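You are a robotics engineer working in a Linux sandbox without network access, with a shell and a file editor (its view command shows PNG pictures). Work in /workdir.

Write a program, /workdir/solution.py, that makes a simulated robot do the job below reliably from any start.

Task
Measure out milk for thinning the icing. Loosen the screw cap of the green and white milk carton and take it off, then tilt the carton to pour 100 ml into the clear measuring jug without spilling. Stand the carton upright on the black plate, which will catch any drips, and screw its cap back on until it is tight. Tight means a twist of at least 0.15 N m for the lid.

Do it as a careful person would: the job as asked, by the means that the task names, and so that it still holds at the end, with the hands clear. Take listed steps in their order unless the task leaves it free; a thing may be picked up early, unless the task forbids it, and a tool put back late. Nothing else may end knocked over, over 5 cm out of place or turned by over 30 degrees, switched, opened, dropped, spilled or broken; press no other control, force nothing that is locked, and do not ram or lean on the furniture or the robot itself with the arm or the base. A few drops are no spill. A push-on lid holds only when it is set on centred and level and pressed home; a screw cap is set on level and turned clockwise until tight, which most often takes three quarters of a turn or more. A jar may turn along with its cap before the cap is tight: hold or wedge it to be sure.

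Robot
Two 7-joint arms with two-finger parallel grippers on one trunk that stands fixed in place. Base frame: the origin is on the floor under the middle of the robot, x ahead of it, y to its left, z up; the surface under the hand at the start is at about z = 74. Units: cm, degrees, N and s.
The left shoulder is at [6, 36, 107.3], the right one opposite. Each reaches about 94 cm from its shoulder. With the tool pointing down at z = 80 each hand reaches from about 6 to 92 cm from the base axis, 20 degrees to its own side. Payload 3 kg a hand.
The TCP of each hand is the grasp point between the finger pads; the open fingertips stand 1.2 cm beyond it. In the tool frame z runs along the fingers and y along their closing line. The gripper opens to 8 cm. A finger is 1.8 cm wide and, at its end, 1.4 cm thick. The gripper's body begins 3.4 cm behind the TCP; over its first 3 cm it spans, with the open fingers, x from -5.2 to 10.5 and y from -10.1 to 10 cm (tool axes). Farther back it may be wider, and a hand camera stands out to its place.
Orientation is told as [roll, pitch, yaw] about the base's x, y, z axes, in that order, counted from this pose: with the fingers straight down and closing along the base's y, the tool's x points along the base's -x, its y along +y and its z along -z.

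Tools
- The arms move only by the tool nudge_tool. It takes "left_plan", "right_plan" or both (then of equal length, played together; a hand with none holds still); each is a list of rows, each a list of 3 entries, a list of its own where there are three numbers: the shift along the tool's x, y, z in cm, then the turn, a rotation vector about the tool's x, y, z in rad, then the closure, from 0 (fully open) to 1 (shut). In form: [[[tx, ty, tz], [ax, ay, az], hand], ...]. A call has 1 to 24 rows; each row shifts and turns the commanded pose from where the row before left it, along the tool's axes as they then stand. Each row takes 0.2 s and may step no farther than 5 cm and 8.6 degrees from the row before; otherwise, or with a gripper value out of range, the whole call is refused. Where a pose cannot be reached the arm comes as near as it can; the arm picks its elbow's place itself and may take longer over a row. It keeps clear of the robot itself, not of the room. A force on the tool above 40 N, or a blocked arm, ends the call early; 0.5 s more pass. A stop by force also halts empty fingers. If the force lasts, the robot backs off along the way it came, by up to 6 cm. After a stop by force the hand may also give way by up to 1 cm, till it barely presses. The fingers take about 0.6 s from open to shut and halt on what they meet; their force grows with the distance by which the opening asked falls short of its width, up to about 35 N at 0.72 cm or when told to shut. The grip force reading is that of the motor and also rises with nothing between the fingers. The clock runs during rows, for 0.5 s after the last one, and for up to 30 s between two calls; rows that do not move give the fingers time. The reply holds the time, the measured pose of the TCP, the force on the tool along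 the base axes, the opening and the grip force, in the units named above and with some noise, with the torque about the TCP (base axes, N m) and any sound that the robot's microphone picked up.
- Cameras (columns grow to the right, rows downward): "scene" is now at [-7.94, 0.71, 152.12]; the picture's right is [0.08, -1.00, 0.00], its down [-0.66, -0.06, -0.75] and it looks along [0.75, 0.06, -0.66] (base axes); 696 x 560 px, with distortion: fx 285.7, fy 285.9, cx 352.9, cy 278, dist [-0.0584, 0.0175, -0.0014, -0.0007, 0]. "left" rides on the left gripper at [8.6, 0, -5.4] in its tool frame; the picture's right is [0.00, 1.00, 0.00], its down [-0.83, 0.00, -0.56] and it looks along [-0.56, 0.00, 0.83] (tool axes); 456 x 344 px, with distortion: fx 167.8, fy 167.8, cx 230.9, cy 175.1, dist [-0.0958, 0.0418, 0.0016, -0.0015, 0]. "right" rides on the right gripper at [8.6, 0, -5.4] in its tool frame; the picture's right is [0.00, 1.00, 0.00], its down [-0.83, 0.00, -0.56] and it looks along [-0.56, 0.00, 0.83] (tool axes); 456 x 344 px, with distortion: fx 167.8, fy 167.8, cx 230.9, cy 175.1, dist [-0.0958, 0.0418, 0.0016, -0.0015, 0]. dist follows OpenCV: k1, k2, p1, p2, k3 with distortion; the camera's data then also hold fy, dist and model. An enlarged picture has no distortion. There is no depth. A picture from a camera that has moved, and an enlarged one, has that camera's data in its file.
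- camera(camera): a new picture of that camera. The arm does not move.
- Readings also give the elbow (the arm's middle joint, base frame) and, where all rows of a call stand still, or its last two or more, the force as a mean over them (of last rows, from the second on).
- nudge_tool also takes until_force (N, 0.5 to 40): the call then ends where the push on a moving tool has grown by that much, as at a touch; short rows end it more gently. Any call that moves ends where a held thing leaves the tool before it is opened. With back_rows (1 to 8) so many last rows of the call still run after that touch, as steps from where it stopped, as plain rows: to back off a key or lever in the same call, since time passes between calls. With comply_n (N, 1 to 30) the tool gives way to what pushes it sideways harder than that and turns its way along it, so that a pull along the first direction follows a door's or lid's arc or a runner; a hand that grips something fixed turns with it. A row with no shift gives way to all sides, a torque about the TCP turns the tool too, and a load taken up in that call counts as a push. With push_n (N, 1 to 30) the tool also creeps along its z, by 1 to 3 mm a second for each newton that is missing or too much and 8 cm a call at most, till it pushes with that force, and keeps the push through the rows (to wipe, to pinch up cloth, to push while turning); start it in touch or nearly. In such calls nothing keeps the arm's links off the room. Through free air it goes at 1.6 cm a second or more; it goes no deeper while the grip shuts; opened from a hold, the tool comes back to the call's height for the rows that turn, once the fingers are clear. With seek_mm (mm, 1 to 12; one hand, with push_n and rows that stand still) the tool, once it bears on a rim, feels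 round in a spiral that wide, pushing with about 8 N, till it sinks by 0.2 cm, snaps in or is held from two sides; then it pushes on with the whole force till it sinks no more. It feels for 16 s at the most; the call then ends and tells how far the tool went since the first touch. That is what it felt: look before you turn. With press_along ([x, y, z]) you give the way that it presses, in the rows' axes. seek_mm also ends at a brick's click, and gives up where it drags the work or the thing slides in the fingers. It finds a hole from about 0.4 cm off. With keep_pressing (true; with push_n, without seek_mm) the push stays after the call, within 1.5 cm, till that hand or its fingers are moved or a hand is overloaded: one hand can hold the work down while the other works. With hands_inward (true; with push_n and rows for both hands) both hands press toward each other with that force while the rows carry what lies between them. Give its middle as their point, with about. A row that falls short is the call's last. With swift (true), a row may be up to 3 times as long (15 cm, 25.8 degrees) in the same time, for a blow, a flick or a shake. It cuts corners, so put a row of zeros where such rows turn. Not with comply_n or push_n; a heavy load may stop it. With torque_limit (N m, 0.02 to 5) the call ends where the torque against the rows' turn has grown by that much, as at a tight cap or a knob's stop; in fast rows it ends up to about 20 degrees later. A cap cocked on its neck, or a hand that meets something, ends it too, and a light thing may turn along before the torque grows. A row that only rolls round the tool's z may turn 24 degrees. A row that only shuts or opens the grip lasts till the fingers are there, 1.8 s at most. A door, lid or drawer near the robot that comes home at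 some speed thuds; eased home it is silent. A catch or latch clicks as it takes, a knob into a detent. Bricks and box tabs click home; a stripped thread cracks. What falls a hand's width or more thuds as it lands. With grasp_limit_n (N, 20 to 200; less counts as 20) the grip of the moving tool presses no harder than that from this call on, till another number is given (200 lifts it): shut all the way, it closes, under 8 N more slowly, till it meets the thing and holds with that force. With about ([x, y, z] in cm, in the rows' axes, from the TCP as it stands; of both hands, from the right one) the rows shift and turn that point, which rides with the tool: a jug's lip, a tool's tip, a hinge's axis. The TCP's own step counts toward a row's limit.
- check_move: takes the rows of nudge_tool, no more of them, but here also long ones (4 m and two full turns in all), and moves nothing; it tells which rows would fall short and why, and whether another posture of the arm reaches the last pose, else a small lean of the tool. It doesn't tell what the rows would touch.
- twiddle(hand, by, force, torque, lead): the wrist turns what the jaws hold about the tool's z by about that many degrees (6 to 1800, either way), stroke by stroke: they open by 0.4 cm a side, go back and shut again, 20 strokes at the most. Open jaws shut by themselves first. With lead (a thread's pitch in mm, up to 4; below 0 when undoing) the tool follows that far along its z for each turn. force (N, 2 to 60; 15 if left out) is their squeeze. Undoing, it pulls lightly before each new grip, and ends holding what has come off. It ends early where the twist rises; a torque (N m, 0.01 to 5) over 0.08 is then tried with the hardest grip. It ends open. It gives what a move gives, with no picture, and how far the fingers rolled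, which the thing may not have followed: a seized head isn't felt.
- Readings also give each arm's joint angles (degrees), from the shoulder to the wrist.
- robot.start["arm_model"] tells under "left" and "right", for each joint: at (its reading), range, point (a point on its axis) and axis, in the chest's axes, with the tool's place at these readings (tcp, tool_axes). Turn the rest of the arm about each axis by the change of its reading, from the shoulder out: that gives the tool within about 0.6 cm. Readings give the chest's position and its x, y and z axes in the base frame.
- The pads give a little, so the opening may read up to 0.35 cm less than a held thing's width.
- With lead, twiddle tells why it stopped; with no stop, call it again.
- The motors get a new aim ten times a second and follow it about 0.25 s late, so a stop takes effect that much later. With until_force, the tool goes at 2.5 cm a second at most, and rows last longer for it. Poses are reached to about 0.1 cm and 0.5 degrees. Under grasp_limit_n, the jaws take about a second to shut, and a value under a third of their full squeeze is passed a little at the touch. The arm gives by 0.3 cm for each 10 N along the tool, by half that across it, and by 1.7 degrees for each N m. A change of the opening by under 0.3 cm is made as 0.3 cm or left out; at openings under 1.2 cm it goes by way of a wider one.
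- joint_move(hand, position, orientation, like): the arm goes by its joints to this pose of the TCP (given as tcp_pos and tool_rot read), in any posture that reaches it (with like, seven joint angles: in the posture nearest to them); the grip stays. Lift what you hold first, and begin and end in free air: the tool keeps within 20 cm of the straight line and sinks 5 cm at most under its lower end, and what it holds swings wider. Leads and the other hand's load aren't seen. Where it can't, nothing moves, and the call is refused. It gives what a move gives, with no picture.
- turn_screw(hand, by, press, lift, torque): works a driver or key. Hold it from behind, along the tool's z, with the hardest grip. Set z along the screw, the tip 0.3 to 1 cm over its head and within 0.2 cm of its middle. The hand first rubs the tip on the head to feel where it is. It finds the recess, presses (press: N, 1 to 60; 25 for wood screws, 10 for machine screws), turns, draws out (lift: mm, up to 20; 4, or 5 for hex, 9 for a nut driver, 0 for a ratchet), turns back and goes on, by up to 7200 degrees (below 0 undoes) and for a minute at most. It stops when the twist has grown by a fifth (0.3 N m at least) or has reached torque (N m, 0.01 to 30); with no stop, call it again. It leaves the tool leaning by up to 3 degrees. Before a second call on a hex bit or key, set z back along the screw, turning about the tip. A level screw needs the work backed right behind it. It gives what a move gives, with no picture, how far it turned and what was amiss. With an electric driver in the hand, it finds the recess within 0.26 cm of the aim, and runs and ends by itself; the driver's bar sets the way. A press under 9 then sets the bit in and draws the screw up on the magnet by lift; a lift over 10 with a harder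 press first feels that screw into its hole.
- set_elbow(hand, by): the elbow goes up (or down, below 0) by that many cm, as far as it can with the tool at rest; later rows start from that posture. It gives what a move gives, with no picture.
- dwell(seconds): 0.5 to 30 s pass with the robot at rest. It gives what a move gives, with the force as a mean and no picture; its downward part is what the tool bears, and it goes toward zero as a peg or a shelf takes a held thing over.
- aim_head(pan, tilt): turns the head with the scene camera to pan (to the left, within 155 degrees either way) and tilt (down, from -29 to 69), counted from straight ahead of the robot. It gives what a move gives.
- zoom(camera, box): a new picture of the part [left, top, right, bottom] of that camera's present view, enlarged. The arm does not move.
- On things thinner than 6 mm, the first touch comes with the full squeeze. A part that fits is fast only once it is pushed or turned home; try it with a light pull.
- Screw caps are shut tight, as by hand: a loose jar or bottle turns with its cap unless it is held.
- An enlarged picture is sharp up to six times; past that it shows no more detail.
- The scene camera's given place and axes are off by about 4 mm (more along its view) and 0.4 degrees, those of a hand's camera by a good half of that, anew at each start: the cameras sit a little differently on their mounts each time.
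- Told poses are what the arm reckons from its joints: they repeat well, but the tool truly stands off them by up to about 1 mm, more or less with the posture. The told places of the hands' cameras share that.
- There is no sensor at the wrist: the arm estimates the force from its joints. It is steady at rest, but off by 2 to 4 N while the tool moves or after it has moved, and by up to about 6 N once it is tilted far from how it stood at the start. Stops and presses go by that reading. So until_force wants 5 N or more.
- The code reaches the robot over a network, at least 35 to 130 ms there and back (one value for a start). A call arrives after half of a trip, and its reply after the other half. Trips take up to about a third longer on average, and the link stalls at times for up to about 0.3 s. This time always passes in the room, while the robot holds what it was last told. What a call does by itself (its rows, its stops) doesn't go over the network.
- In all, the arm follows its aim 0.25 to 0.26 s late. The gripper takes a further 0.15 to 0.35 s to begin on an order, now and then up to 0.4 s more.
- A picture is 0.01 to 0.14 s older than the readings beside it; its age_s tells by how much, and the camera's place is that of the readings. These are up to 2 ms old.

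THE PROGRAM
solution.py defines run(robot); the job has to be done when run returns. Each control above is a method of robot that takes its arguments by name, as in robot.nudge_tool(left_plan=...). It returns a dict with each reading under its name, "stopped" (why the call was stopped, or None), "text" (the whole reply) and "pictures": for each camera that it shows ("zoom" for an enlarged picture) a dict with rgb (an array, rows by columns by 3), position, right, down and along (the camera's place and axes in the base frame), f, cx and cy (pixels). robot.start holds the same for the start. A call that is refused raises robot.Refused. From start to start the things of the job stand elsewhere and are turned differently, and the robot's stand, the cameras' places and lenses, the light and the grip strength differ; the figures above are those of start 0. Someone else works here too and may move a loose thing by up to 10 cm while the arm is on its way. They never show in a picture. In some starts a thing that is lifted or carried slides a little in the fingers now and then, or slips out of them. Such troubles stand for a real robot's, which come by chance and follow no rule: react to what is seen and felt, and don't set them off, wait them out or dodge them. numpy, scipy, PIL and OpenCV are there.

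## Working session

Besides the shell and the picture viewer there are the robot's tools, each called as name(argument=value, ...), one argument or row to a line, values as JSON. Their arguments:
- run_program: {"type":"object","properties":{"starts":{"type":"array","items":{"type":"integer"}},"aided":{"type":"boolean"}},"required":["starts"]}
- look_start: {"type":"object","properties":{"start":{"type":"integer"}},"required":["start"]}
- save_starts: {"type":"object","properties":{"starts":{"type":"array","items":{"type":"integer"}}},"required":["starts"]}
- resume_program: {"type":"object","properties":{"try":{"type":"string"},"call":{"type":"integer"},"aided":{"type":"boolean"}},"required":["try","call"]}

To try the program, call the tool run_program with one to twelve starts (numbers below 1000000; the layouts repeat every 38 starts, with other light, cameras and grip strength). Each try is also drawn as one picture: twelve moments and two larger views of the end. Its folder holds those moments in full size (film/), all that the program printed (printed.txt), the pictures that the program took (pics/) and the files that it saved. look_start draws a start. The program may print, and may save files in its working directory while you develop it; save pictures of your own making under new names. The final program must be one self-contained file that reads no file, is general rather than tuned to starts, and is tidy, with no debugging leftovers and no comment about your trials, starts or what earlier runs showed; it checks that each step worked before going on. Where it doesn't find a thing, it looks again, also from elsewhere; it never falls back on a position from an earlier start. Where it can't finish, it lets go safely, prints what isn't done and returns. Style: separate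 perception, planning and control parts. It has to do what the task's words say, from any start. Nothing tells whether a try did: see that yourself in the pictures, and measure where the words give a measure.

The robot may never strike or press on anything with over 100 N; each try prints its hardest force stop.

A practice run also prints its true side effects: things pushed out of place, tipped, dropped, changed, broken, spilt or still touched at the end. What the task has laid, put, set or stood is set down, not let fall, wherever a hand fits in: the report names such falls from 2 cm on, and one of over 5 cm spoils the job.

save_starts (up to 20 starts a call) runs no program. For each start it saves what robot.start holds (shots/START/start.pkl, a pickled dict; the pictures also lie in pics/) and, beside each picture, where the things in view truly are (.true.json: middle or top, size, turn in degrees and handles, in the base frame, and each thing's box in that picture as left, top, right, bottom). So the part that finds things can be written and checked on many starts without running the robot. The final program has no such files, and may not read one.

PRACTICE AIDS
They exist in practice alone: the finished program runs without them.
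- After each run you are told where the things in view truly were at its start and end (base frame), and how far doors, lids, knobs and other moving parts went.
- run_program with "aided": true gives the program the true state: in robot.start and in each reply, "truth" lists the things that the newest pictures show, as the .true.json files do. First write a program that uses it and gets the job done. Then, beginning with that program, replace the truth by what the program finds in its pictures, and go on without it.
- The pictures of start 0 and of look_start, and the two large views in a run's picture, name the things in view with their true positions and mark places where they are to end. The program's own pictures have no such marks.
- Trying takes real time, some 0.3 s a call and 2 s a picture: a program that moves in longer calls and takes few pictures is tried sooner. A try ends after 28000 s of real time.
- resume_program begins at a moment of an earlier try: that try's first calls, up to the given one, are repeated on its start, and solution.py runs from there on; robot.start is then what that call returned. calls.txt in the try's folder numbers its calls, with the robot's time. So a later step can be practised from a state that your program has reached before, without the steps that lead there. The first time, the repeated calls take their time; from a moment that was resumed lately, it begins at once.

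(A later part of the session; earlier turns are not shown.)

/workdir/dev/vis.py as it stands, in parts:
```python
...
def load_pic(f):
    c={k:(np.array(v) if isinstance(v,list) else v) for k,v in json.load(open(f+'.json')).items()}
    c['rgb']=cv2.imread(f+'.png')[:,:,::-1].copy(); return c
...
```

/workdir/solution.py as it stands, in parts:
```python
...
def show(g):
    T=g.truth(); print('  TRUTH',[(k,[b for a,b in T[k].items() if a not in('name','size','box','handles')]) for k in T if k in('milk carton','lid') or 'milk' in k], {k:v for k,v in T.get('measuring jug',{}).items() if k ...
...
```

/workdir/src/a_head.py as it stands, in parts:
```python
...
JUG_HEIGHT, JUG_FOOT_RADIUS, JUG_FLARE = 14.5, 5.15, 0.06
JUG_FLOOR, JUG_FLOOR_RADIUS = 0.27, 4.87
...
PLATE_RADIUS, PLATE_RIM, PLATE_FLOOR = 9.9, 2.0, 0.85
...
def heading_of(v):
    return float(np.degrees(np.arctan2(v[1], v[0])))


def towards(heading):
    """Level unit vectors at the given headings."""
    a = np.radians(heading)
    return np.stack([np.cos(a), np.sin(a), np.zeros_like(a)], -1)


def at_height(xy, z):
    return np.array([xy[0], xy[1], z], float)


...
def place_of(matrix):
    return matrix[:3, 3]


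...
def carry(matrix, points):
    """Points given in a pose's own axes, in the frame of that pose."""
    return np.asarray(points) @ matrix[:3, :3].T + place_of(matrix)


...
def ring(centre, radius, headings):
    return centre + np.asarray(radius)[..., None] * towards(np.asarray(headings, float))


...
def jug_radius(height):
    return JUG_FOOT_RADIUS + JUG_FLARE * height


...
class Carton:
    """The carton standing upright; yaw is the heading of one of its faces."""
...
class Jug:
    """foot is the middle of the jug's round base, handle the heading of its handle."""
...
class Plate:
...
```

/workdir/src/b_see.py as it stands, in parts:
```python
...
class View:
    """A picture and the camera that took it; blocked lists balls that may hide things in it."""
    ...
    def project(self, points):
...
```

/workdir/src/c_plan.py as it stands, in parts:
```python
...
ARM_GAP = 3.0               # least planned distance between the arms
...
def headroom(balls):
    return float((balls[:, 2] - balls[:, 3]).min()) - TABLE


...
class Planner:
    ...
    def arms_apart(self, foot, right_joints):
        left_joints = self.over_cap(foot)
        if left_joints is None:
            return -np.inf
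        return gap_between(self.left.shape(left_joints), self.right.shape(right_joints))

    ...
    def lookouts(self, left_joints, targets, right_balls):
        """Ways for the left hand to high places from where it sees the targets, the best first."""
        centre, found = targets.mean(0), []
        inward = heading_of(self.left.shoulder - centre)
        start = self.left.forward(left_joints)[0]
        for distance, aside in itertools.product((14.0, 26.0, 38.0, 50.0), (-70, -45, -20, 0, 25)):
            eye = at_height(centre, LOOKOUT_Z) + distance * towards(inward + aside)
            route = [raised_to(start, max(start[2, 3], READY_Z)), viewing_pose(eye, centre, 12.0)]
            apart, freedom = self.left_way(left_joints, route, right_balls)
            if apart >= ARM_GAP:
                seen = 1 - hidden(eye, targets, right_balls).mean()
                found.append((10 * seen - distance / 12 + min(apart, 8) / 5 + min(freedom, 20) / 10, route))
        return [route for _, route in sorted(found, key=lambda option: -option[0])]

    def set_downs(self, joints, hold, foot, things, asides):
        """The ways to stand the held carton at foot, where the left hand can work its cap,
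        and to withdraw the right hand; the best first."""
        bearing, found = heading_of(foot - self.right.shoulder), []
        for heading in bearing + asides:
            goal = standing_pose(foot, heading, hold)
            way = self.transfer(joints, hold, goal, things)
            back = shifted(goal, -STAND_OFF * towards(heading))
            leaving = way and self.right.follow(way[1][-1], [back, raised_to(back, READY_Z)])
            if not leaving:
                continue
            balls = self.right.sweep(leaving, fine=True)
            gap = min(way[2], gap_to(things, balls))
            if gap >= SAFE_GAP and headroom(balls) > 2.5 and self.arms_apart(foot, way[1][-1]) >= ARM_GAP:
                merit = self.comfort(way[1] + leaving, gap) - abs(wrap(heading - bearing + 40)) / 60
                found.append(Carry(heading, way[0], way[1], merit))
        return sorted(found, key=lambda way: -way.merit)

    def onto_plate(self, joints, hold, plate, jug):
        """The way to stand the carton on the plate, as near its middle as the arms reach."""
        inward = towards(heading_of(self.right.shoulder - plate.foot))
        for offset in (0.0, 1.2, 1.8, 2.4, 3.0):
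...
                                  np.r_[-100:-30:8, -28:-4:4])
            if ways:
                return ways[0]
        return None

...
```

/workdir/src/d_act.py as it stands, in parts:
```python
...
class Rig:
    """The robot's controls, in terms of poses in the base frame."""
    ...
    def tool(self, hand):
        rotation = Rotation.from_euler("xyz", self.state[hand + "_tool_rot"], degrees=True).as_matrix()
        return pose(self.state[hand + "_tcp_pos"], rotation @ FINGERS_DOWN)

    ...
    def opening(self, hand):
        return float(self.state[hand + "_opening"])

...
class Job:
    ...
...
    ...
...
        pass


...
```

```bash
            distance, angle = separation(self.tool(hand), leg[-1])
            if distance > 0.8 or angle > 3:
                return f"it fell {distance:.1f} cm and {angle:.0f} degrees short"
        return None

    def move(self, hand, route, pace=FREE_AIR):
        stop = self.travel(hand, route, pace)
        if stop:
            raise Trouble(f"the {hand} arm did not get through: {stop}")

    def grip(self, hand, closure):
        self.closure[hand] = closure
        self.call("nudge_tool", **{hand + "_plan": [[[0, 0, 0], [0, 0, 0], closure]] * 3})
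        return self.opening(hand)

    def swing(self, hand, goal, posture):
        angles = Rotation.from_matrix(goal[:3, :3] @ FINGERS_DOWN).as_euler("xyz", degrees=True)
        stop = self.call("joint_move", hand=hand, position=place_of(goal).tolist(), orientation=angles.tolist(),
                         like=np.asarray(posture).tolist())["stopped"]
        if stop:
            raise Trouble(f"the {hand} arm did not get through: {stop}")

    def wait(self, seconds):
        self.call("dwell", seconds=seconds)

    def picture(self, camera, blocked=None):
        self.cameras[camera] = View(self.call("camera", camera=camera)["pictures"][camera], blocked)
        return self.cameras[camera]

    def close_up(self, camera, points, blocked=None):
        """An enlarged picture of the part of the view that holds the points."""
        view = copy.copy(self.cameras[camera])
        if camera in self.mounts:
            mount = self.tool(camera) @ self.mounts[camera]
            view.eye, view.axes = place_of(mount), mount[:3, :3]
        pixels = np.clip(view.project(points), 0, view.size)
        half = view.size * np.clip((np.ptp(pixels, axis=0) / view.size).max(), 1 / 6, 1) / 2
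        middle = np.clip((pixels.min(0) + pixels.max(0)) / 2, half, view.size - half)
        box = [int(round(edge)) for edge in (*(middle - half), *(middle + half))]
        return View(self.call("zoom", camera=camera, box=box)["pictures"]["zoom"], blocked)


def around(centre, radius, low, high):
    """Points that span an upright cylinder."""
    return np.vstack([ring(centre + height * Z, radius, np.arange(0, 360, 30)) for height in (low, high)])


class Job:
    def __init__(self, robot):
        self.rig, self.planner = Rig(robot), Planner(robot.start)
        self.carton = self.jug = self.plate = self.bare = None
        self.hold = self.watch = None       # while the right hand has the carton
        self.track, self.tilt = None, 0.0   # while it is tilted
        self.onset = GAUGE_TILT             # the greatest tilt so far
        self.cap = None                     # while the left hand has the cap
        self.gauge, self.poured = None, 0.0
        self.to_do = ["take the cap off", "pour 100 ml", "stand the carton on the plate", "screw the cap on tight"]

    def run(self):
        self.survey()
        self.take_carton()
        for step in (self.uncap, self.pour, self.stand_on_plate, self.recap):
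            self.despite_slips(step)
            self.to_do.pop(0)
        self.withdraw()
        self.inspect()

    def despite_slips(self, step):
        for _ in range(6):
            try:
                return step()
            except Slipped:
                self.bring_upright()
                self.park_left()
                self.shift_carton()
                self.take_carton()
        raise Trouble("the carton keeps slipping")

    # ---------------------------------------------------------------- looking
    def right_balls(self):
        return self.planner.right.shape(self.rig.joints("right"), self.hold)

    def obstacles(self, camera):
        """Balls for all that may stand between a camera and the table."""
        balls = [self.planner.left.shape(self.rig.joints("left"))] if camera != "left" else []
        balls += [self.right_balls()] if camera != "right" else []
        if camera != "scene":
            side = self.rig.opening(camera) / 2 + 0.7
            fingers = np.array([(0, y, z) for y in (-side, side) for z in (0.4, -1.2, -2.8)] + [(0, 0, 0.6)])
            fingers = fingers if self.rig.closure[camera] else fingers[:-1]
            balls.append(np.c_[carry(self.rig.tool(camera), fingers), np.full(len(fingers), 1.7)])
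        return np.vstack(balls)

    def close_up(self, camera, points):
        return self.rig.close_up(camera, points, self.obstacles(camera))

    def survey(self):
        """Finds the carton, the jug and the plate, looking from other places if need be."""
        (x0, x1), (y0, y1) = WORK_AREA
        area = np.array(list(itertools.product((x0, x1), (y0, y1), (TABLE, TABLE + CAP_TOP))))
        self.rig.call("aim_head", pan=-8.0, tilt=45.0)
        for shift in ((0, 0, 0), (9, 5, 4), (-4, -8, 6)):
            for hand, goal in SURVEY_POSES.items():
                start = self.rig.tool(hand)
                self.rig.move(hand, [raised_to(start, max(start[2, 3], READY_Z)), shifted(goal, shift)])
            self.rig.picture("scene")
            views = [self.close_up("scene", area)]
            views += [self.rig.picture(hand, self.obstacles(hand)) for hand in SURVEY_POSES]
            carton = find_carton(views)
            if carton is None:
                continue
            for view in views:
                view.blocked = np.vstack([view.blocked, carton.balls()])
            plate, jug = find_plate(views), find_jug(views)
            if plate is None or jug is None:
                continue
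            details = [self.close_up(camera, around(jug.foot, HANDLE_REACH + 2, 0, JUG_HEIGHT))
                       for camera in ("scene", "left", "right")]
            for view in details:
                view.blocked = np.vstack([view.blocked, carton.balls()])
            jug = fit_jug(details, jug)
            if jug is not None:
                self.carton, self.jug, self.plate, self.bare = carton, jug, plate, bare_table(views, carton)
                return
        raise Trouble("the carton, the jug and the plate were not all found")

    def look_again(self, thing, radius, height, find, fit):
        """Where the jug or the plate stands now, as the left camera sees it from above."""
        outline = around(thing.foot, radius, 0, height)
        for route in self.planner.lookouts(self.rig.joints("left"), outline, self.right_balls())[:3]:
            self.rig.move("left", route)
            wide = self.close_up("left", around(thing.foot, radius + 12, 0, height))
            found = find([wide], thing.foot)
            if found is not None:
                found = fit([self.close_up("left", around(found.foot, radius + 2, 0, height))], found)
            if found is not None:
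                return found
        raise Trouble(f"the {type(thing).__name__.lower()} was not found again")

    def look_at_jug(self):
        self.jug = self.look_again(self.jug, HANDLE_REACH, JUG_HEIGHT, find_jug, fit_jug)

    def look_at_plate(self):
        self.plate = self.look_again(self.plate, PLATE_RADIUS, PLATE_RIM, find_plate, fit_plate)

    def park_left(self):
        start = self.rig.tool("left")
        self.rig.move("left", [raised_to(start, max(start[2, 3], READY_Z))])
        self.spin_left(-20.0)
        self.rig.move("left", [LEFT_PARK])

    def spin_left(self, wrist):
        """Turns the left hand about its fingers till its last joint reads wrist."""
        start, by = self.rig.tool("left"), wrist - self.rig.joints("left")[6]
        if abs(by) > 45:
            self.rig.move("left", [start @ pose(np.zeros(3), turn(Z, -by * part)) for part in (0.5, 1)])

    # ------------------------------------------------------------- the carton
    def take_carton(self):
        """Ends with a low grasp of the standing carton from which the rest of the job can be done."""
        self.park_left()
        for _ in range(8):
            grasp, final = self.planner.choose_grasp(self.carton, self.jug, self.plate)
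            if grasp is None:
                raise Trouble("no grasp of the carton is in reach")
            if not self.grasp_carton(grasp):
                continue
            if final:
                return
            self.shift_carton()
        raise Trouble("the carton could not be gripped")

    def grasp_carton(self, grasp):
        """False, with the hand up and clear, if the carton wasn't where the plan had it."""
        rig, planned = self.rig, self.carton
        ready = raised_to(grasp_pose(planned.foot, grasp.heading, grasp.height, STAND_OFF), READY_Z)
        if np.abs(rig.joints("right") - grasp.ready).max() < 12:
            rig.move("right", [ready])
        else:
            clear = self.planner.swing_gap(rig.joints("right"), grasp.ready, [planned, self.jug]) > 4
            if not clear:
                rig.move("right", [shifted(rig.tool("right"), 8 * Z)])
            rig.swing("right", ready if clear else shifted(ready, 10 * Z), grasp.ready)
            rig.move("right", [ready])
        self.look_at_carton()
        turned = wrap(self.carton.yaw - grasp.heading, 90)
        if np.linalg.norm(self.carton.foot - planned.foot) > 1.2 or abs(turned) > 6:
            return False
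        heading, foot = grasp.heading + turned, self.carton.foot
        rig.move("right", [raised_to(grasp_pose(foot, heading, grasp.height, STAND_OFF), READY_Z)])
        for back in (STAND_OFF, 5.5):
            stop = rig.travel("right", [grasp_pose(foot, heading, grasp.height, back)], CAREFUL)
            face = rig.picture("right")
            foot = None if stop else fit_face(face, foot, heading)
            if foot is None:
                return self.back_off()
        stop = rig.travel("right", [grasp_pose(foot, heading, grasp.height)], CREEP, until_force=8.0)
        if stop or abs(rig.grip("right", 1.0) - 2 * CARTON_HALF) > 0.35:
            return self.back_off()
        self.carton = Carton(foot, heading)
        self.hold = np.linalg.inv(rig.tool("right")) @ pose(foot, turn(Z, heading))
        self.hold[1, 3] = 0.0
        self.watch = SlideWatch(face, rig.picture("right"), rig.tool("right"), self.hold)
        return True

    def look_at_carton(self):
        """From above, with the right camera; by a new survey if it isn't in view there."""
        found = find_carton([self.rig.picture("right", self.obstacles("right"))], self.carton.foot)
        if found is not None:
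            found = fit_carton([self.close_up("right", around(found.foot, 6.5, CARTON_TOP, CAP_TOP))], found)
        if found is None:
            self.rig.swing("right", SURVEY_POSES["right"], (0, -20, 0, 125, 0, 80, 0))
            self.survey()
            self.park_left()
        else:
            self.carton = found

    def back_off(self):
        """Opens the right hand and takes it back and up, away from the standing carton."""
        rig = self.rig
        rig.grip("right", 0.0)
        self.hold = self.watch = None
        tool = rig.tool("right")
        ahead = towards(heading_of(tool[:3, 2]))
        back = np.clip(STAND_OFF + GRIP_SHORT - (self.carton.foot - place_of(tool)) @ ahead, 0, STAND_OFF)
        clear = shifted(tool, -back * ahead)
        rig.move("right", [clear], CAREFUL)
        rig.move("right", [pose(at_height(place_of(clear), READY_Z), level_hand(heading_of(ahead)))])
        return False

    def check_hold(self, limit=SLIDE_LIMIT):
        """Measures how the carton sits in the fingers now."""
        if abs(self.rig.opening("right") - 2 * CARTON_HALF) > 0.6:
            self.hold = self.watch = None
            raise Slipped
        hold = self.watch.measure(self.rig.picture("right"), self.rig.tool("right"))
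        if hold is not None:
            self.hold = hold
        if limit is not None and (hold is None or self.watch.slide(hold) > limit):
            raise Slipped

    def carry_along(self, route, limit=SLIDE_LIMIT):
        """Carries the carton in short legs and looks after each how it sits."""
        for leg in self.rig.legs("right", route, CAREFUL, rows=7):
            stop = self.rig.play("right", leg)
            self.check_hold(limit)
            if stop or separation(self.rig.tool("right"), leg[-1])[0] > 1.5:
                raise Trouble(f"the carton did not get through: {stop or 'out of reach'}")

    def set_down(self, foot, heading):
        """Lowers the carton till it bears, and lets it settle between the opened fingers."""
        rig = self.rig
        goal = standing_pose(foot, heading, self.hold)
        rig.move("right", [raised_to(goal, max(rig.tool("right")[2, 3], goal[2, 3]))], CREEP)
        for depth in (1.0, 3.0):
            if rig.travel("right", [shifted(goal, -depth * Z)], CREEP, until_force=7.0):
                break
        else:
            raise Trouble("the carton met nothing to stand on")
        self.check_hold(None)
        stands = place_of(rig.tool("right") @ self.hold)
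        rig.grip("right", 0.0)
        self.carton = Carton(at_height(stands, foot[2]), heading)

    def shift_carton(self):
        """Stands the carton on a free spot and lets go of it."""
        try:
            if self.hold is not None:
                way = self.planner.onto_free_spot(self.rig.joints("right"), self.hold, self.jug, self.plate, self.bare)
                if way is None:
                    raise Trouble("there is no free spot for the carton")
                foot = place_of(way.route[-1] @ self.hold)
                self.carry_along(way.route[:-1], None)
                self.set_down(foot, way.heading)
        except Slipped:
            pass
        if self.hold is None:
            self.carton = Carton(at_height(place_of(self.rig.tool("right")), TABLE), self.carton.yaw)
        self.back_off()

    # ---------------------------------------------------------------- the cap
    def find_neck(self, measure, height, wrists):
        """The middle of the cap or the bare neck. It is seen from above with the hand turned
        two ways, which takes out the error in the camera's mount."""
        rig, foot = self.rig, self.carton.foot
        bearing = self.planner.left_bearing(foot)
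        for _ in range(3):
            equations, readings = [], []
            for wrist in wrists:
                goal = pose(foot + (CAP_TOP + LOOK_GAP) * Z, down_hand(bearing + wrist))
                start = rig.tool("left")
                if np.linalg.norm((place_of(start) - foot)[:2]) > 3:
                    rig.move("left", [raised_to(start, max(start[2, 3], READY_Z)), raised_to(goal, READY_Z)])
                rig.move("left", [goal])
                seen = measure(rig.close_up("left", around(foot, 5.5, CARTON_TOP, CAP_TOP)), self.carton)
                if seen is None:
                    raise Trouble("the carton's neck was not seen")
                equations.append(np.c_[np.eye(2), rig.tool("left")[:2, :2]])
                readings.append(seen[:2])
            middle = np.linalg.lstsq(np.vstack(equations), np.concatenate(readings), rcond=None)[0][:2]
            moved, foot = np.linalg.norm(middle - foot[:2]), at_height(middle, foot[2])
            self.carton = Carton(foot, self.carton.yaw)
            if moved < 1.0:
                return foot + height * Z
        raise Trouble("the carton's neck was not found")

    def uncap(self):
        rig = self.rig
        for _ in range(3):
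            top = self.find_neck(cap_middle, CAP_TOP, (10, -90))
            rig.move("left", [pose(top + 0.1 * Z, rig.tool("left")[:3, :3])], CREEP)
            if abs(rig.grip("left", 1.0) - 2 * CAP_RADIUS) < 0.35:
                for _ in range(3):
                    if rig.call("twiddle", hand="left", by=-720.0, force=35.0, lead=-THREAD_PITCH)["stopped"]:
                        break
                held = abs(rig.opening("left") - 2 * CAP_RADIUS) < 0.3
                off_at = rig.tool("left")[2, 3] - self.carton.foot[2]
                if held and not rig.travel("left", [shifted(rig.tool("left"), LOOK_GAP * Z)], CREEP, until_force=8.0):
                    self.cap = CapInHand(self.cap_view(), rig.tool("left"), off_at)
                    if self.cap.seen:
                        self.spin_left(-20.0)
                        return
            rig.grip("left", 0.0)
            rig.move("left", [shifted(rig.tool("left"), LOOK_GAP * Z)], CREEP)
            self.spin_left(-20.0)
        raise Trouble("the cap did not come off")

    def cap_view(self):
        return self.rig.close_up("left", carry(self.rig.tool("left"), around(np.zeros(3), 2.3, -0.8, 2.0)))

    def recap(self):
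        rig = self.rig
        for _ in range(4):
            self.find_neck(neck_middle, LIP_HEIGHT, (-80, 20))
            offset = self.cap.offset(self.cap_view(), rig.tool("left"))
            rotation = rig.tool("left")[:3, :3]
            seat = pose(self.carton.foot + self.cap.off_at * Z - rotation @ offset, rotation)
            rig.move("left", [shifted(seat, 1.0 * Z)], CREEP)
            rig.move("left", [shifted(seat, 0.4 * Z)], CREEP)
            rig.play("left", [rig.tool("left")] * 12, push_n=6.0)
            for _ in range(3):
                if rig.call("twiddle", hand="left", by=540.0, force=15.0, lead=THREAD_PITCH, torque=CAP_TORQUE)["stopped"]:
                    break
            rig.closure["left"] = 0.0
            rig.grip("left", 0.0)
            rig.move("left", [shifted(rig.tool("left"), LOOK_GAP * Z)], CREEP)
            self.cap = None
            return

    # --------------------------------------------------------------- the pour
    def pour(self):
        rig = self.rig
        self.look_at_jug()
        for _ in range(4):
            pour, gauge_route = self.planner.pour_with_gauge(rig.joints("right"), self.hold, self.jug, self.plate)
            if pour is None:
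                raise Trouble("no way to pour is in reach")
            planned = self.jug
            self.park_left()
            self.carry_along(pour.route)
            self.look_at_jug()
            if np.linalg.norm(self.jug.foot - planned.foot) > 1.5 or abs(wrap(self.jug.handle - planned.handle)) > 15:
                continue
            self.park_left()
            rig.move("left", gauge_route)
            self.track = pour.track
            self.carry_along([self.track.pose_at(self.jug, self.hold, 0.0)])
            self.tilt_to(GAUGE_TILT, CAREFUL)
            self.gauge = LevelGauge(self.level_view(), self.jug)
            self.meter_out()
            self.bring_upright()
            return
        raise Trouble("the jug keeps being moved")

    def level_view(self):
        return self.rig.close_up("left", around(self.jug.foot, JUG_FOOT_RADIUS + 2.0, -0.5, 4.0))

    def tilt_to(self, tilt, pace, watched=True):
        """Follows the pouring track; on the way up, in stages with a look at the carton after each."""
        while abs(tilt - self.tilt) > 1e-3:
            stage = self.tilt + np.clip(tilt - self.tilt, -60, 15)
            tilts = np.linspace(self.tilt, stage, 2 + int(abs(stage - self.tilt) / 3))[1:]
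            self.rig.move("right", [self.track.pose_at(self.jug, self.hold, t) for t in tilts], pace)
            self.tilt = stage
            if watched:
                self.check_hold()

    def bring_upright(self):
        if self.track is not None and self.hold is not None:
            self.tilt_to(0.0, CAREFUL, watched=False)
            self.rig.move("right", [shifted(self.rig.tool("right"),
                                            WAIT_GAP * towards(self.track.heading + 90 * self.track.side))], CAREFUL)
        self.track, self.tilt = None, 0.0

    def meter_out(self):
        """Tilts in steps that each let out a known amount, and reads the level as it flows."""
        for _ in range(60):
            missing = TARGET_ML - self.poured
            if missing < 4:
                self.tilt_to(self.onset - 8, CAREFUL, watched=False)
                self.rig.wait(3.0)
                self.poured = self.gauge.read(self.level_view())
                if TARGET_ML - self.poured < 5:
                    return
                continue
            if self.onset >= MAX_TILT:
                raise Trouble(f"the carton ran dry at {self.poured:.0f} ml")
            if self.tilt < self.onset:
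                self.tilt_to(self.onset - 2, (1.0, 1.5), watched=False)
            self.onset = tilt_to_pour(self.onset, np.clip(0.6 * missing, 7, 33))
            self.tilt_to(self.onset, (0.6, np.interp(self.onset, (55, 72), (1.5, 0.4))))
            self.watch_level()
        raise Trouble(f"the pour ended at {self.poured:.0f} ml")

    def watch_level(self):
        """Reads the level until it has stopped rising or is nearly there."""
        readings = [self.poured]
        for _ in range(8):
            self.rig.wait(1.0)
            self.poured = self.gauge.read(self.level_view())
            readings.append(self.poured)
            if self.poured > TARGET_ML - 4 or (len(readings) > 2 and readings[-1] - readings[-3] < 3):
                return

    # ---------------------------------------------------------------- the end
    def stand_on_plate(self):
        rig = self.rig
        self.look_at_plate()
        for _ in range(4):
            way = self.planner.onto_plate(rig.joints("right"), self.hold, self.plate, self.jug)
            if way is None:
                raise Trouble("the plate is out of reach")
            planned, foot = self.plate, place_of(way.route[-1] @ self.hold)
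            self.park_left()
            self.carry_along(way.route[:-1])
            self.look_at_plate()
            if np.linalg.norm(self.plate.foot - planned.foot) < 1.0:
                self.set_down(foot, way.heading)
                if abs(rig.grip("right", 1.0) - 2 * CARTON_HALF) > 0.35:
                    raise Trouble("the carton does not stand between the fingers")
                return
        raise Trouble("the plate keeps being moved")

    def withdraw(self):
        self.park_left()
        self.back_off()

    def inspect(self):
        self.look_at_carton()

    def give_up(self):
        pass


def run(robot):
    job = Job(robot)
    try:
        job.run()
    except (Trouble, robot.Refused) as trouble:
        print(f"Not done: {', '.join(job.to_do)} ({trouble})")
        job.give_up()
E
python3 - <<'E'
s=open('/workdir/src/a_head.py').read()
a=s.index('def between'); b=s.index('def ring')
s=s[:a]+'''def separation(start, end):
    """The distance and the angle between two poses."""
    spin = rotation_vector(start[:3, :3].T @ end[:3, :3])
    return float(np.linalg.norm(place_of(end) - place_of(start))), float(np.degrees(np.linalg.norm(spin)))


def between(start, end, step, swing):
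    """Poses from start (left out) to end, at most step cm and swing degrees apart."""
    distance, angle = separation(start, end)
    count = max(1, int(np.ceil(max(distance / step, angle / swing))))
    return [blend(start, end, (i + 1) / count) for i in range(count)]


'''+s[b:]
s=s.replace("import itertools\n","import copy\nimport itertools\n")
s=s.replace('''(CARTON_HALF, CARTON_HALF, CAP_TOP))
''','''(CARTON_HALF, CARTON_HALF, CAP_TOP))

    def balls(self):
        return CARTON_BALLS + np.r_[self.foot, 0]
''')
s=s.replace('''JUG_HEIGHT, JUG_FOOT''','''CARTON_BALLS = np.array([(0, 0, z, 4.9) for z in (3, 7, 11, 15, 19.5)])

JUG_HEIGHT, JUG_FOOT''').replace("1.1\n\nCARTON_BALLS","1.1\nCARTON_BALLS")
open('/workdir/src/a_head.py','w').write(s)
s=open('/workdir/src/c_plan.py').read()
s=s.replace("CARTON_BALLS = np.array([(0, 0, z, 4.9) for z in (3, 7, 11, 15, 19.5)])\n","")
open('/workdir/src/c_plan.py','w').write(s)
E
cd /workdir/dev; sed -i "s/^CAMERA_PLACE.*//; s#exec(open('/workdir/src/c_plan.py').read())#exec(open('/workdir/src/b_see.py').read()); exec(open('/workdir/src/c_plan.py').read())#" p2.py
cat > p3.py <<'E'
import sys; sys.path.insert(0,'/workdir/dev')
from p2 import *
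def trial(d,C,J,P,o):
    PL=Planner(d); t=time.time(); hold=hold_at(GRIP_HEIGHT); ok=False
    for k in range(2):
        g,final=PL.choose_grasp(C,J,P)
        if g is None: o+=' NOGRASP'; break
        o+=' grasp %d h%d q3 %d'%(g.heading,g.height,g.holding[2])
        if final: break
        w=PL.onto_free_spot(g.holding,hold_at(g.height),J,P,lambda p:(p[:,0]>46)&(p[:,0]<72))
        if w is None: o+=' NOSPOT'; break
        C=Carton(place_of(w.route[-1]@hold_at(g.height)),w.heading); o+=' -> spot %d,%d z%d'%(*C.foot[:2],w.route[1][2,3])
    if g is not None and final:
        p,r=PL.pour_with_gauge(g.holding,hold,J,P)
        o+=' | pour %d %d d%.1f m%.1f z%d'%(p.track.side,p.track.heading,p.track.detour,p.merit,p.route[1][2,3])
        e=carry(r[-1],CAMERA_PLACE); o+=' eye %d,%d (%d)'%(*e[:2],np.linalg.norm((e-J.foot)[:2]))
        S=PL.onto_plate(p.waiting,hold,P,J)
        o+=' | plate %d m%.1f off %.1f'%(S.heading,S.merit,np.linalg.norm((place_of(S.route[-1]@hold)-P.foot)[:2])); ok=True
        for q,T in ((g.holding,J),(p.waiting,J),(p.waiting,P),(S.postures[-2],P)):
            out=np.vstack([ring(T.foot+h*Z,10,np.arange(0,360,30)) for h in (0,14 if T is J else 2)]); B=PL.right.shape(q,hold)
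            L=PL.lookouts(PL.parked_joints,out,B)
            o+=' %d:%.1f'%(len(L),1-hidden(carry(L[0][-1],CAMERA_PLACE),out,B).mean() if L else 0)
    print(o,'%.1fs'%(time.time()-t),'' if ok else 'FAIL',flush=True)
if __name__=='__main__':
  for s in map(int,sys.argv[1:]): trial(*things(s),str(s))
E
python3 p3.py $(seq 0 18) > ../tmp/p3a.txt 2>&1 & python3 /workdir/dev/p3.py $(seq 19 37) > /workdir/tmp/p3b.txt 2>&1; wait; cat /workdir/tmp/p3a.txt /workdir/tmp/p3b.txt | cut -c1-200
```

```text
0 grasp 13 h8 q3 -20 | pour 1 1 d0.0 m5.2 z86 eye 76,13 (38) | plate 2 m5.4 off 0.0 7:0.9 7:1.0 17:1.0 17:0.5 3.3s 
1 grasp -90 h8 q3 -2 -> spot 54,-14 z86 grasp -25 h8 q3 -17 | pour -1 -102 d0.0 m5.1 z86 eye 76,5 (44) | plate -1 m5.4 off 0.0 5:1.0 4:1.0 20:1.0 18:0.5 4.9s 
2 grasp -2 h8 q3 -18 | pour -1 -77 d0.0 m5.1 z86 eye 75,17 (38) | plate 0 m5.4 off 0.0 9:1.0 8:1.0 20:1.0 18:0.5 3.8s 
3 grasp -2 h20 q3 -60 NOSPOT 1.6s FAIL
4 grasp -61 h8 q3 -27 | pour 1 -23 d0.0 m5.2 z86 eye 65,4 (50) | plate -7 m5.4 off 0.0 2:1.0 2:0.9 18:1.0 18:0.7 3.6s 
5 grasp -66 h8 q3 -16 | pour 1 -41 d0.0 m5.2 z87 eye 69,15 (50) | plate 0 m5.4 off 0.0 6:1.0 4:1.0 20:1.0 19:0.5 3.7s 
6 grasp -66 h8 q3 -16 | pour 1 -27 d0.0 m5.2 z86 eye 60,16 (50) | plate 0 m5.4 off 0.0 6:1.0 3:0.8 19:1.0 18:0.5 3.7s 
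7 grasp -17 h8 q3 -18 | pour 1 -37 d0.0 m5.2 z86 eye 62,13 (50) | plate 0 m5.4 off 0.0 3:1.0 3:0.9 20:1.0 18:0.5 3.4s 
8 grasp -47 h8 q3 -17 | pour 1 -14 d0.0 m5.2 z86 eye 55,20 (50) | plate 0 m5.4 off 0.0 6:0.8 5:1.0 17:1.0 17:0.5 3.5s 
9 grasp -28 h8 q3 -17 | pour 1 -23 d0.0 m5.2 z86 eye 55,5 (50) | plate 11 m5.3 off 0.0 3:1.0 1:0.5 20:1.0 20:0.5 3.9s 
10 grasp -58 h20 q3 -20 NOSPOT 2.6s FAIL
11 grasp 7 h8 q3 -41 -> spot 62,-4 z87 grasp -10 h8 q3 -18 | pour -1 -83 d0.0 m5.1 z87 eye 76,11 (44) | plate -4 m5.4 off 0.0 4:1.0 4:1.0 20:1.0 18:0.7 5.4s 
12 grasp -38 h8 q3 -17 | pour 1 -10 d0.0 m5.2 z86 eye 56,16 (50) | plate 21 m4.9 off 0.0 6:1.0 5:1.0 18:1.0 19:0.5 3.3s 
13 grasp 21 h8 q3 -19 | pour 1 -23 d0.0 m5.1 z87 eye 63,20 (50) | plate -2 m5.4 off 0.0 8:1.0 4:0.9 19:1.0 19:0.4 3.6s 
14 grasp -4 h8 q3 -18 | pour 1 -12 d0.0 m5.2 z86 eye 47,13 (50) | plate 2 m5.4 off 0.0 6:1.0 5:1.0 20:1.0 19:0.5 3.3s 
15 grasp -61 h8 q3 -17 -> spot 58,-10 z86 grasp -13 h8 q3 -18 | pour 1 -19 d0.0 m5.3 z86 eye 51,15 (50) | plate -8 m5.4 off 0.0 5:1.0 3:0.8 18:0.9 18:0.7 4.5s 
16 grasp -34 h8 q3 -17 | pour 1 -19 d0.0 m5.2 z86 eye 53,31 (49) | plate 1 m5.4 off 0.0 13:1.0 12:1.0 18:0.9 17:0.5 3.4s 
17 grasp -24 h8 q3 -17 | pour -1 -102 d0.0 m5.1 z86 eye 73,15 (44) | plate 0 m5.4 off 0.0 8:1.0 6:1.0 19:1.0 18:0.5 3.8s 
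18 grasp -44 h8 q3 -36 -> spot 60,-8 z87 grasp -12 h8 q3 -18 | pour 1 -19 d0.0 m5.2 z86 eye 60,16 (50) | plate 2 m5.4 off 0.0 5:1.0 4:0.9 18:1.0 17:0.5 4.7s 
19 grasp 7 h8 q3 -40 | pour -1 -91 d0.0 m5.0 z87 eye 72,10 (44) | plate -5 m5.4 off 0.0 7:1.0 7:1.0 19:1.0 19:0.4 4.2s 
20 grasp 5 h8 q3 -20 | pour 1 -33 d0.0 m5.2 z86 eye 66,10 (50) | plate 0 m5.4 off 0.0 4:1.0 3:0.9 20:1.0 18:0.5 3.7s 
21 grasp -53 h8 q3 -16 | pour 1 -14 d0.0 m5.2 z86 eye 54,20 (50) | plate 4 m5.4 off 0.0 9:1.0 6:1.0 18:1.0 17:0.5 3.3s 
22 grasp -3 h8 q3 -18 | pour 1 -43 d0.0 m5.2 z86 eye 72,14 (50) | plate 1 m5.4 off 0.0 5:1.0 3:0.9 20:1.0 19:0.5 4.0s 
23 grasp 1 h8 q3 -19 | pour 1 -9 d0.0 m5.3 z86 eye 52,16 (50) | plate 4 m5.4 off 0.0 6:1.0 5:1.0 20:1.0 20:0.5 3.4s 
24 grasp -14 h8 q3 -18 | pour 1 -14 d0.0 m5.2 z86 eye 46,19 (50) | plate 1 m5.4 off 0.0 8:1.0 6:1.0 20:1.0 19:0.5 3.4s 
25 grasp 9 h8 q3 -53 | pour 1 -79 d0.0 m5.0 z87 eye 50,19 (50) | plate -6 m5.3 off 0.0 10:1.0 6:1.0 18:1.0 17:0.6 4.6s 
26 grasp -35 h8 q3 -17 | pour 1 -10 d0.0 m5.2 z87 eye 48,31 (50) | plate -2 m5.4 off 0.0 13:1.0 11:1.0 19:0.9 19:0.4 3.4s 
27 grasp -47 h8 q3 -17 | pour 1 -12 d0.0 m5.2 z87 eye 57,22 (50) | plate 0 m5.4 off 0.0 9:1.0 6:1.0 19:1.0 19:0.4 3.4s 
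28 grasp -67 h8 q3 -16 | pour 1 -25 d0.0 m5.2 z87 eye 63,18 (50) | plate 1 m5.4 off 0.0 8:1.0 5:1.0 18:1.0 17:0.5 3.7s 
29 grasp 3 h8 q3 -19 | pour 1 -32 d0.0 m5.2 z86 eye 69,3 (50) | plate 2 m5.3 off 0.0 2:1.0 0:0.0 20:1.0 20:0.5 3.9s 
30 grasp 0 h8 q3 -53 | pour 1 -26 d0.0 m5.2 z86 eye 63,0 (50) | plate -5 m5.4 off 0.0 4:1.0 2:0.8 18:1.0 18:0.6 3.9s 
31 grasp 8 h8 q3 -19 | pour -1 -84 d0.0 m5.0 z87 eye 76,15 (38) | plate 1 m5.4 off 0.0 8:1.0 8:1.0 19:1.0 19:0.5 4.3s 
32 grasp -55 h8 q3 -16 | pour 1 -25 d0.0 m5.2 z86 eye 63,18 (50) | plate 0 m5.4 off 0.0 6:1.0 4:0.8 20:1.0 18:0.5 3.3s 
33 grasp -29 h8 q3 -17 | pour 1 -30 d0.0 m5.2 z86 eye 58,13 (50) | plate 20 m3.5 off 2.4 6:1.0 3:0.8 18:1.0 18:0.7 4.0s 
34 grasp -24 h8 q3 -18 | pour 1 -28 d0.0 m5.3 z86 eye 56,22 (50) | plate 2 m5.4 off 0.0 6:1.0 4:1.0 19:1.0 18:0.5 3.4s 
35 grasp -32 h8 q3 -17 | pour 1 -33 d0.0 m5.3 z86 eye 57,29 (49) | plate 0 m5.4 off 0.0 10:1.0 9:1.0 18:1.0 19:0.5 3.6s 
36 grasp 9 h8 q3 -4 | pour 1 -16 d0.0 m5.2 z86 eye 50,11 (50) | plate 1 m5.4 off 0.0 5:1.0 3:0.7 20:1.0 20:0.5 3.4s 
37 grasp -46 h8 q3 -17 | pour 1 -17 d0.0 m5.2 z86 eye 58,18 (50) | plate 0 m5.4 off 0.0 8:1.0 5:1.0 20:1.0 19:0.5 3.2s 
```

```bash
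cd /workdir; grep -E "^   th|nudge_tool" runs/011_start0/printed.txt | tail -18 | cut -c1-200; tail -3 runs/011_start0/calls.txt; grep -c . runs/011_start0/calls.txt
```

```text
nudge_tool t 94.4 right [53.27, -34.32, 92.45] [90.1, 18.0, -114.6] q [29.7, 10.0, -11.0, 158.3, -135.7, 80.2, -78.9] F [-1.4, 0.0, -9.3] M [0.19, 0.73, -0.14] o 6.85 35.1 
nudge_tool t 96.0 right [53.27, -34.4, 92.46] [89.8, 14.7, -115.1] q [29.8, 9.9, -11.1, 158.2, -135.2, 79.8, -82.5] F [-0.2, -1.0, -9.6] M [0.11, 0.69, -0.08] o 6.85 34.9 
nudge_tool t 97.1 right [53.09, -34.51, 92.51] [90.0, 14.1, -115.1] q [29.8, 9.7, -11.2, 158.5, -135.4, 80.1, -83.0] F [0.0, -0.9, -8.9] M [0.28, 0.73, 0.0] o 6.85 34.6 
   th 76 Fz [-9.18, -9.21, -9.24, -9.25, -9.25]
nudge_tool t 106.6 right [53.25, -34.54, 92.54] [90.0, 13.2, -115.1] q [29.8, 9.7, -11.3, 158.4, -135.4, 80.0, -83.9] F [-0.9, 0.1, -9.8] M [0.14, 0.7, -0.12] o 6.85 34.4 
   th 77 Fz [-9.72, -9.73, -9.73, -9.7, -9.67]
nudge_tool t 116.1 right [53.11, -34.5, 92.65] [90.3, 11.6, -115.0] q [30.0, 9.6, -11.2, 158.6, -135.3, 80.5, -85.5] F [-1.0, -0.4, -9.1] M [0.21, 0.7, -0.05] o 6.85 35.1 
   th 78 Fz [-9.33, -9.26, -9.26, -9.29, -9.25]
nudge_tool t 125.4 right [53.12, -34.62, 92.66] [89.8, 11.1, -115.1] q [29.8, 9.2, -11.5, 158.7, -135.6, 79.6, -86.2] F [-0.8, -0.4, -8.9] M [0.19, 0.74, -0.06] o 6.85 35.3 
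   th 79 Fz [-8.89, -8.88, -8.9, -8.9, -8.91]
nudge_tool t 134.9 right [53.14, -34.63, 92.71] [89.9, 10.1, -115.1] q [29.8, 9.1, -11.5, 158.7, -135.6, 79.7, -87.2] F [-2.1, -0.6, -10.0] M [0.03, 0.69, -0.06] o 6.85 34.8 
   th 80 Fz [-9.94, -9.92, -9.89, -9.88, -9.85]
nudge_tool t 144.4 right [53.12, -34.59, 92.89] [90.2, 8.7, -114.5] q [29.9, 8.9, -11.6, 158.9, -136.3, 80.0, -88.5] F [-1.1, -0.8, -8.8] M [0.12, 0.73, -0.1] o 6.85 34.8 
   th 81 Fz [-8.61, -8.52, -8.45, -8.41, -8.36]
nudge_tool t 153.7 right [53.06, -34.69, 92.85] [90.1, 8.2, -115.1] q [29.9, 8.9, -11.6, 158.9, -135.7, 79.9, -89.2] F [-1.3, -1.0, -8.7] M [0.15, 0.65, -0.02] o 6.85 34.6 
   th 82 Fz [-8.68, -8.66, -8.63, -8.6, -8.6]
nudge_tool t 163.2 right [53.07, -34.66, 93.05] [89.9, 6.9, -115.1] q [29.9, 8.3, -11.7, 159.0, -135.7, 79.4, -90.8] F [-0.8, -1.0, -8.1] M [0.12, 0.71, -0.06] o 6.85 35.0 
   th 83 Fz [-8.83, -8.75, -8.71, -8.7, -8.69]
114 169.8 s dwell
115 171.4 s dwell
116 171.5 s zoom
116
```

```bash
cd /workdir/src; cat >> b_see.py <<'E'
def sample(image, pixels):
    return map_coordinates(image, [pixels[..., 1], pixels[..., 0]], order=1, mode="nearest")


def log_grey(view, blur=0.7):
    return np.log(cv2.GaussianBlur(view.rgb.mean(2), (0, 0), blur) + 2)


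def best_of(cost, starts, size):
    """Local minima from several starts; the lowest."""
    fits = [minimize(cost, start, method="Nelder-Mead",
                     options=dict(initial_simplex=start + np.vstack([np.zeros(len(start)), np.diag(size)]),
                                  xatol=2e-3, fatol=1e-5)) for start in np.asarray(starts, float)]
    return min(fits, key=lambda fit: fit.fun)


class LevelGauge:
    """Reads the milk in the jug from a low side view, against a picture of the empty jug."""
    DEPTHS = np.arange(-0.3, 3.0, 0.02)

    def __init__(self, view, jug):
        self.facing = heading_of(view.eye - jug.foot)
        self.foot = self.fit_base(view, jug.foot)
        self.empty = self.steps(view)

    def fit_base(self, view, guess):
        grey = log_grey(view)
        near, sides = self.facing + np.linspace(-75, 75, 50), self.facing + np.array([-83, 83])
        heights = np.linspace(0.6, 3.4, 12)[:, None]

        def shade(foot, height, radius, headings):
            return sample(grey, view.project(ring(foot + np.asarray(height)[..., None] * Z, radius, headings)))

        def cost(foot):
            floor = shade(foot, 0.2, 4.93, near) - shade(foot, 0.34, 4.83, near)
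            walls = shade(foot, heights, jug_radius(heights) + 0.08, sides)
            walls = walls - shade(foot, heights, jug_radius(heights) - 0.37, sides)
            return -floor.mean() - 0.7 * walls.mean()

        across = towards(self.facing + 90)
        grid = [guess + a * across + b * Z for a in np.arange(-1, 1.01, 0.1) for b in np.arange(-0.7, 0.71, 0.07)]
        return best_of(cost, sorted(grid, key=cost)[:3], (0.1, 0.1, 0.05)).x

    def steps(self, view):
        """For each depth and place along the near and the far wall, the step in brightness there."""
        grey, depths = log_grey(view), self.DEPTHS[:, None]
        centres = self.foot + (JUG_FLOOR + depths[..., None]) * Z
        found = []
        for side, sign in ((0, 1), (180, -1)):
            points = ring(centres, JUG_FLOOR_RADIUS + JUG_FLARE * depths, self.facing + side + np.linspace(-50, 50, 60))
            found.append(sign * 10 * gaussian_filter1d(sample(grey, view.project(points)), 2.5, axis=0, order=1))
        return np.array(found)

    def read(self, view):
        """The milk's volume in ml."""
        steps = self.steps(view)
        near, far = np.minimum(steps, steps - self.empty).mean(2)
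        if near[np.abs(self.DEPTHS) < 0.12].max() < 0.1 and steps[0].mean(1)[np.abs(self.DEPTHS) < 0.12].max() < 0.25:
            return 0.0
        depth = max(0.0, self.DEPTHS[np.argmax(far + 0.5 * np.where(self.DEPTHS > 0.25, near, 0))])
        return float(np.pi * depth * (JUG_FLOOR_RADIUS + JUG_FLARE * depth / 2) ** 2)


E
python3 - <<'E'
s=open('/workdir/src/c_plan.py').read()
s=s.replace('''    def set_downs(self, joints, hold, foot, things, asides):
        """The ways to stand the held carton at foot, where the left hand can work its cap,
        and to withdraw the right hand; the best first."""''','''    def set_downs(self, joints, hold, foot, things, asides):
        """The ways to stand the held carton at foot and withdraw the hand, the best first."""''')
s=s.replace("headroom(balls) > 2.5 and self.arms_apart(foot, way[1][-1]) >= ARM_GAP:","headroom(balls) > 2.5:")
s=s.replace('''            ways = self.set_downs(joints, hold, plate.foot + offset * inward + PLATE_FLOOR * Z, [jug],
                                  np.r_[-100:-30:8, -28:-4:4])
            if ways:
                return ways[0]
''','''            foot = plate.foot + offset * inward + PLATE_FLOOR * Z
            for way in self.set_downs(joints, hold, foot, [jug], np.r_[-100:-30:8, -28:-4:4]):
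                if self.arms_apart(foot, way.postures[-1]) >= ARM_GAP:
                    return way
''')
s=s.replace("(14.0, 26.0, 38.0, 50.0), (-70,","(14.0, 26.0, 38.0, 50.0, 62.0), (-70,")
open('/workdir/src/c_plan.py','w').write(s)
E
cd ../dev; python3 p3.py 3 10 29 9
cat > g1.py <<'E'
from p2 import *
from vis import load_pic
fs=[f'/workdir/runs/011_start0/pics/{n}_zoom' for n in '063 069 079 090 094 100 104 110 115 120 125 131 135 141'.split()]
G=LevelGauge(View(load_pic(fs[0])),Jug(np.array([60.9,-20.75,74]),0)); print(G.foot.round(2).tolist())
print([round(G.read(View(load_pic(f)))) for f in fs])
E
python3 g1.py
cat > dbg.py <<'E'


# ===== development layer =====
import pickle, time as _time, traceback
np.set_printoptions(precision=2, suppress=True, linewidth=220)
LOG=[]; JOB=[None]
def _T():
    T={}
    for t in JOB[0].rig.state.get('truth',[]):
        if t['name']=='side plate' and t['size'][0]<19.5 or t['name']=='side plate' and t['centre'][1]>36: continue
        if t['name']=='lid' and t['size'][0]>4: continue
        T[t['name']]=t
    return T
LAST={}
def T(name):
    LAST.update(_T()); return LAST[name]
def true_carton():
    c=T('milk carton'); return Carton(at_height(c['centre'],c['foot_top_z'][0]),c['yaw'])
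def true_jug():
    j=T('measuring jug'); return Jug(at_height(j['centre'],74)-1.75*towards(j['yaw']),j['yaw'])
def true_plate(): return Plate(at_height(T('side plate')['centre'],74))
_call=Rig.call
def call(self,name,**kw):
    r=_call(self,name,**kw)
    if 'truth' in r: LAST.update(_T())
    if r.get('pictures'):
        fr=[f.name for f in traceback.extract_stack()]; fr=fr[fr.index('run')+1:] if 'run' in fr else fr
        j=JOB[0]
        LOG.append(dict(stack=fr,camera=kw.get('camera'),kind=name,truth=copy.deepcopy(LAST),t=self.state['time_s'],tools={h:self.tool(h) for h in self.closure},
            joints={h:self.joints(h) for h in self.closure},opening={h:self.opening(h) for h in self.closure},blocked=j.obstacles(kw.get('camera')),hold=j.hold,tilt=j.tilt,
            jug=j.jug and (j.jug.foot,j.jug.handle),carton=j.carton and (j.carton.foot,j.carton.yaw),plate=j.plate and j.plate.foot))
    elif name!='dwell':
        h=kw.get('hand') or ('left' if 'left_plan' in kw else 'right')
        if name!='aim_head' and (VERBOSE or r['stopped'] or name!='nudge_tool'):
            ex=[l for l in r['text'].split('\n') if not l.startswith(('left_','right_','chest','head','time_s','left joints','right joints'))]
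            print('   ',name,r['time_s'],h,r[h+'_tcp_pos'],'q',np.round(r[h+'_joint angles']).astype(int),'F',r.get(h+'_mean force',r[h+'_ft_force']),'M',r[h+'_moment'],'o',r[h+'_opening'],ex or '')
    return r
Rig.call=call
def _trace(cls,name,show=None):
    f=getattr(cls,name)
    def g(self,*a,**k):
        try: r=f(self,*a,**k)
        except Exception as e:
            if not getattr(e,'seen',0): print('!!',name,repr(e))
            e.seen=1; raise
        print('%6.1f'%JOB[0].rig.state['time_s'],name,show(self,a,r) if show else ''); return r
    setattr(cls,name,g)
def _tr(*names):
    o=[]
    for n in names:
        if n in LAST: t=LAST[n]; o.append('%s %s y%d t%d z%s'%(n[:4],t['centre'][:2],t['yaw'],t['tilt'],t['foot_top_z']))
    return ' TRUE '+'; '.join(o) if o else ''
_trace(Job,'survey',lambda s,a,r:'%s %s %s'%(s.carton,s.jug,s.plate)+_tr('milk carton','measuring jug','side plate'))
_trace(Job,'grasp_carton',lambda s,a,r:'%s h%d %.1f -> %s %s'%(s.carton,a[0].heading,a[0].height,r,s.rig.opening('right'))+_tr('milk carton'))
_trace(Job,'look_at_carton',lambda s,a,r:'%s'%s.carton+_tr('milk carton'))
_trace(Job,'look_at_jug',lambda s,a,r:'%s'%s.jug+_tr('measuring jug'))
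_trace(Job,'look_at_plate',lambda s,a,r:'%s'%s.plate+_tr('side plate'))
_trace(Job,'find_neck',lambda s,a,r:'%s'%r+_tr('milk carton','lid'))
_trace(Job,'uncap',lambda s,a,r:'off_at %.2f'%s.cap.off_at+_tr('milk carton','lid'))
_trace(Job,'set_down',lambda s,a,r:'%s'%s.carton+_tr('milk carton'))
_trace(Job,'shift_carton'); _trace(Job,'recap',lambda s,a,r:_tr('milk carton','lid'))
_trace(Job,'meter_out',lambda s,a,r:'%.1f ml at %.1f'%(s.poured,s.onset))
_trace(Job,'check_hold',lambda s,a,r:'foot %s pivot %.1f tilt %.1f F %s M %s'%(place_of(s.hold),np.degrees(np.arcsin(s.hold[2,2])),s.tilt,s.rig.state['right_ft_force'],s.rig.state['right_moment'])+_tr('milk carton'))
_trace(LevelGauge,'read',lambda s,a,r:'%.1f ml tilt %.2f Fz %s'%(r,JOB[0].tilt,JOB[0].rig.state['right_mean force'][2]))
_trace(Planner,'pour_with_gauge',lambda s,a,r:r[0] and 'side %d heading %d detour %.1f'%(r[0].track.side,r[0].track.heading,r[0].track.detour))
def run(robot):
    job=Job(robot); JOB[0]=job
    try: job.run(); print('DONE')
    except (Trouble, robot.Refused) as trouble:
        print(f"Not done: {', '.join(job.to_do)} ({trouble})")
        try: job.give_up()
        except Exception: traceback.print_exc()
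    except Exception: print(traceback.format_exc()[-900:])
    pickle.dump(dict(log=LOG,arm_model=robot.start['arm_model'],chest=robot.start['chest position']),open('log.pkl','wb'))
    print('.'*2100); print('END',job.to_do,'%.0f ml at %.1f'%(job.poured,job.onset),job.rig.state['time_s'])
E
cat > stubs.py <<'E'
VERBOSE=True
def find_carton(views,near=None): return true_carton()
def fit_carton(views,guess): return true_carton()
def find_jug(views,near=None): return true_jug()
def fit_jug(views,guess): return true_jug()
def find_plate(views,near=None): return true_plate()
def fit_plate(views,guess): return true_plate()
def bare_table(views,carton): return lambda p:(p[:,0]>52)&(p[:,0]<70)
def fit_face(view,foot,heading):
    c=true_carton(); return c.foot if np.linalg.norm(c.foot-foot)<1 else None
def cap_middle(view,carton): return np.array(T('lid')['centre'])
def neck_middle(view,carton): return true_carton().foot
class SlideWatch:
    def __init__(s,face,view,tool,hold): s.first=hold.copy()
    def measure(s,view,tool):
        h=s.first.copy(); c=carry(np.linalg.inv(tool),T('milk carton')['centre']); h[0,3]=c[0]-11.65; return h
    def slide(s,hold): return abs(hold[0,3]-s.first[0,3])
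class CapInHand:
    seen=True
    def __init__(s,view,tool,off_at): s.off_at=off_at
    def offset(s,view,tool):
        print('  cap in hand',carry(np.linalg.inv(tool),T('lid')['centre'])); return np.zeros(3)
E
cat > build.sh <<'E'
#!/bin/bash
# build.sh [extra dev files...]; with no argument the clean program
cd /workdir; cat src/a_head.py src/b_see.py src/c_plan.py src/d_act.py > solution.py
for f in "$@"; do cat dev/$f.py >> solution.py; done
python3 -m py_compile solution.py && wc -l solution.py
E
chmod +x build.sh; ./build.sh dbg stubs; df -h /workdir | tail -1
```

```text
3 grasp -2 h20 q3 -60 -> spot 58,-10 z98 grasp -33 h8 q3 -17 | pour 1 -14 d0.0 m5.3 z86 eye 43,11 (50) | plate 0 m5.4 off 0.0 7:1.0 6:0.8 22:1.0 21:0.5 5.0s 
10 grasp -58 h20 q3 -20 -> spot 62,-4 z98 grasp -10 h8 q3 -47 | pour 1 -30 d0.0 m5.3 z87 eye 55,28 (50) | plate 0 m5.4 off 0.0 18:1.0 16:1.0 22:1.0 22:0.5 6.1s 
29 grasp 3 h8 q3 -19 | pour 1 -32 d0.0 m5.2 z86 eye 69,3 (50) | plate 2 m5.3 off 0.0 4:1.0 3:0.5 23:1.0 23:0.5 3.8s 
9 grasp -28 h8 q3 -17 | pour 1 -23 d0.0 m5.2 z86 eye 55,5 (50) | plate 11 m5.3 off 0.0 5:1.0 4:0.5 23:1.0 23:0.5 3.7s 
[60.89, -21.71, 74.1]
[0, 0, 0, 0, 0, 0, 0, 6, 30, 51, 60, 74, 88, 109]
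1357 solution.py
/dev/vda        252G  1.6G   80G   2% /
```

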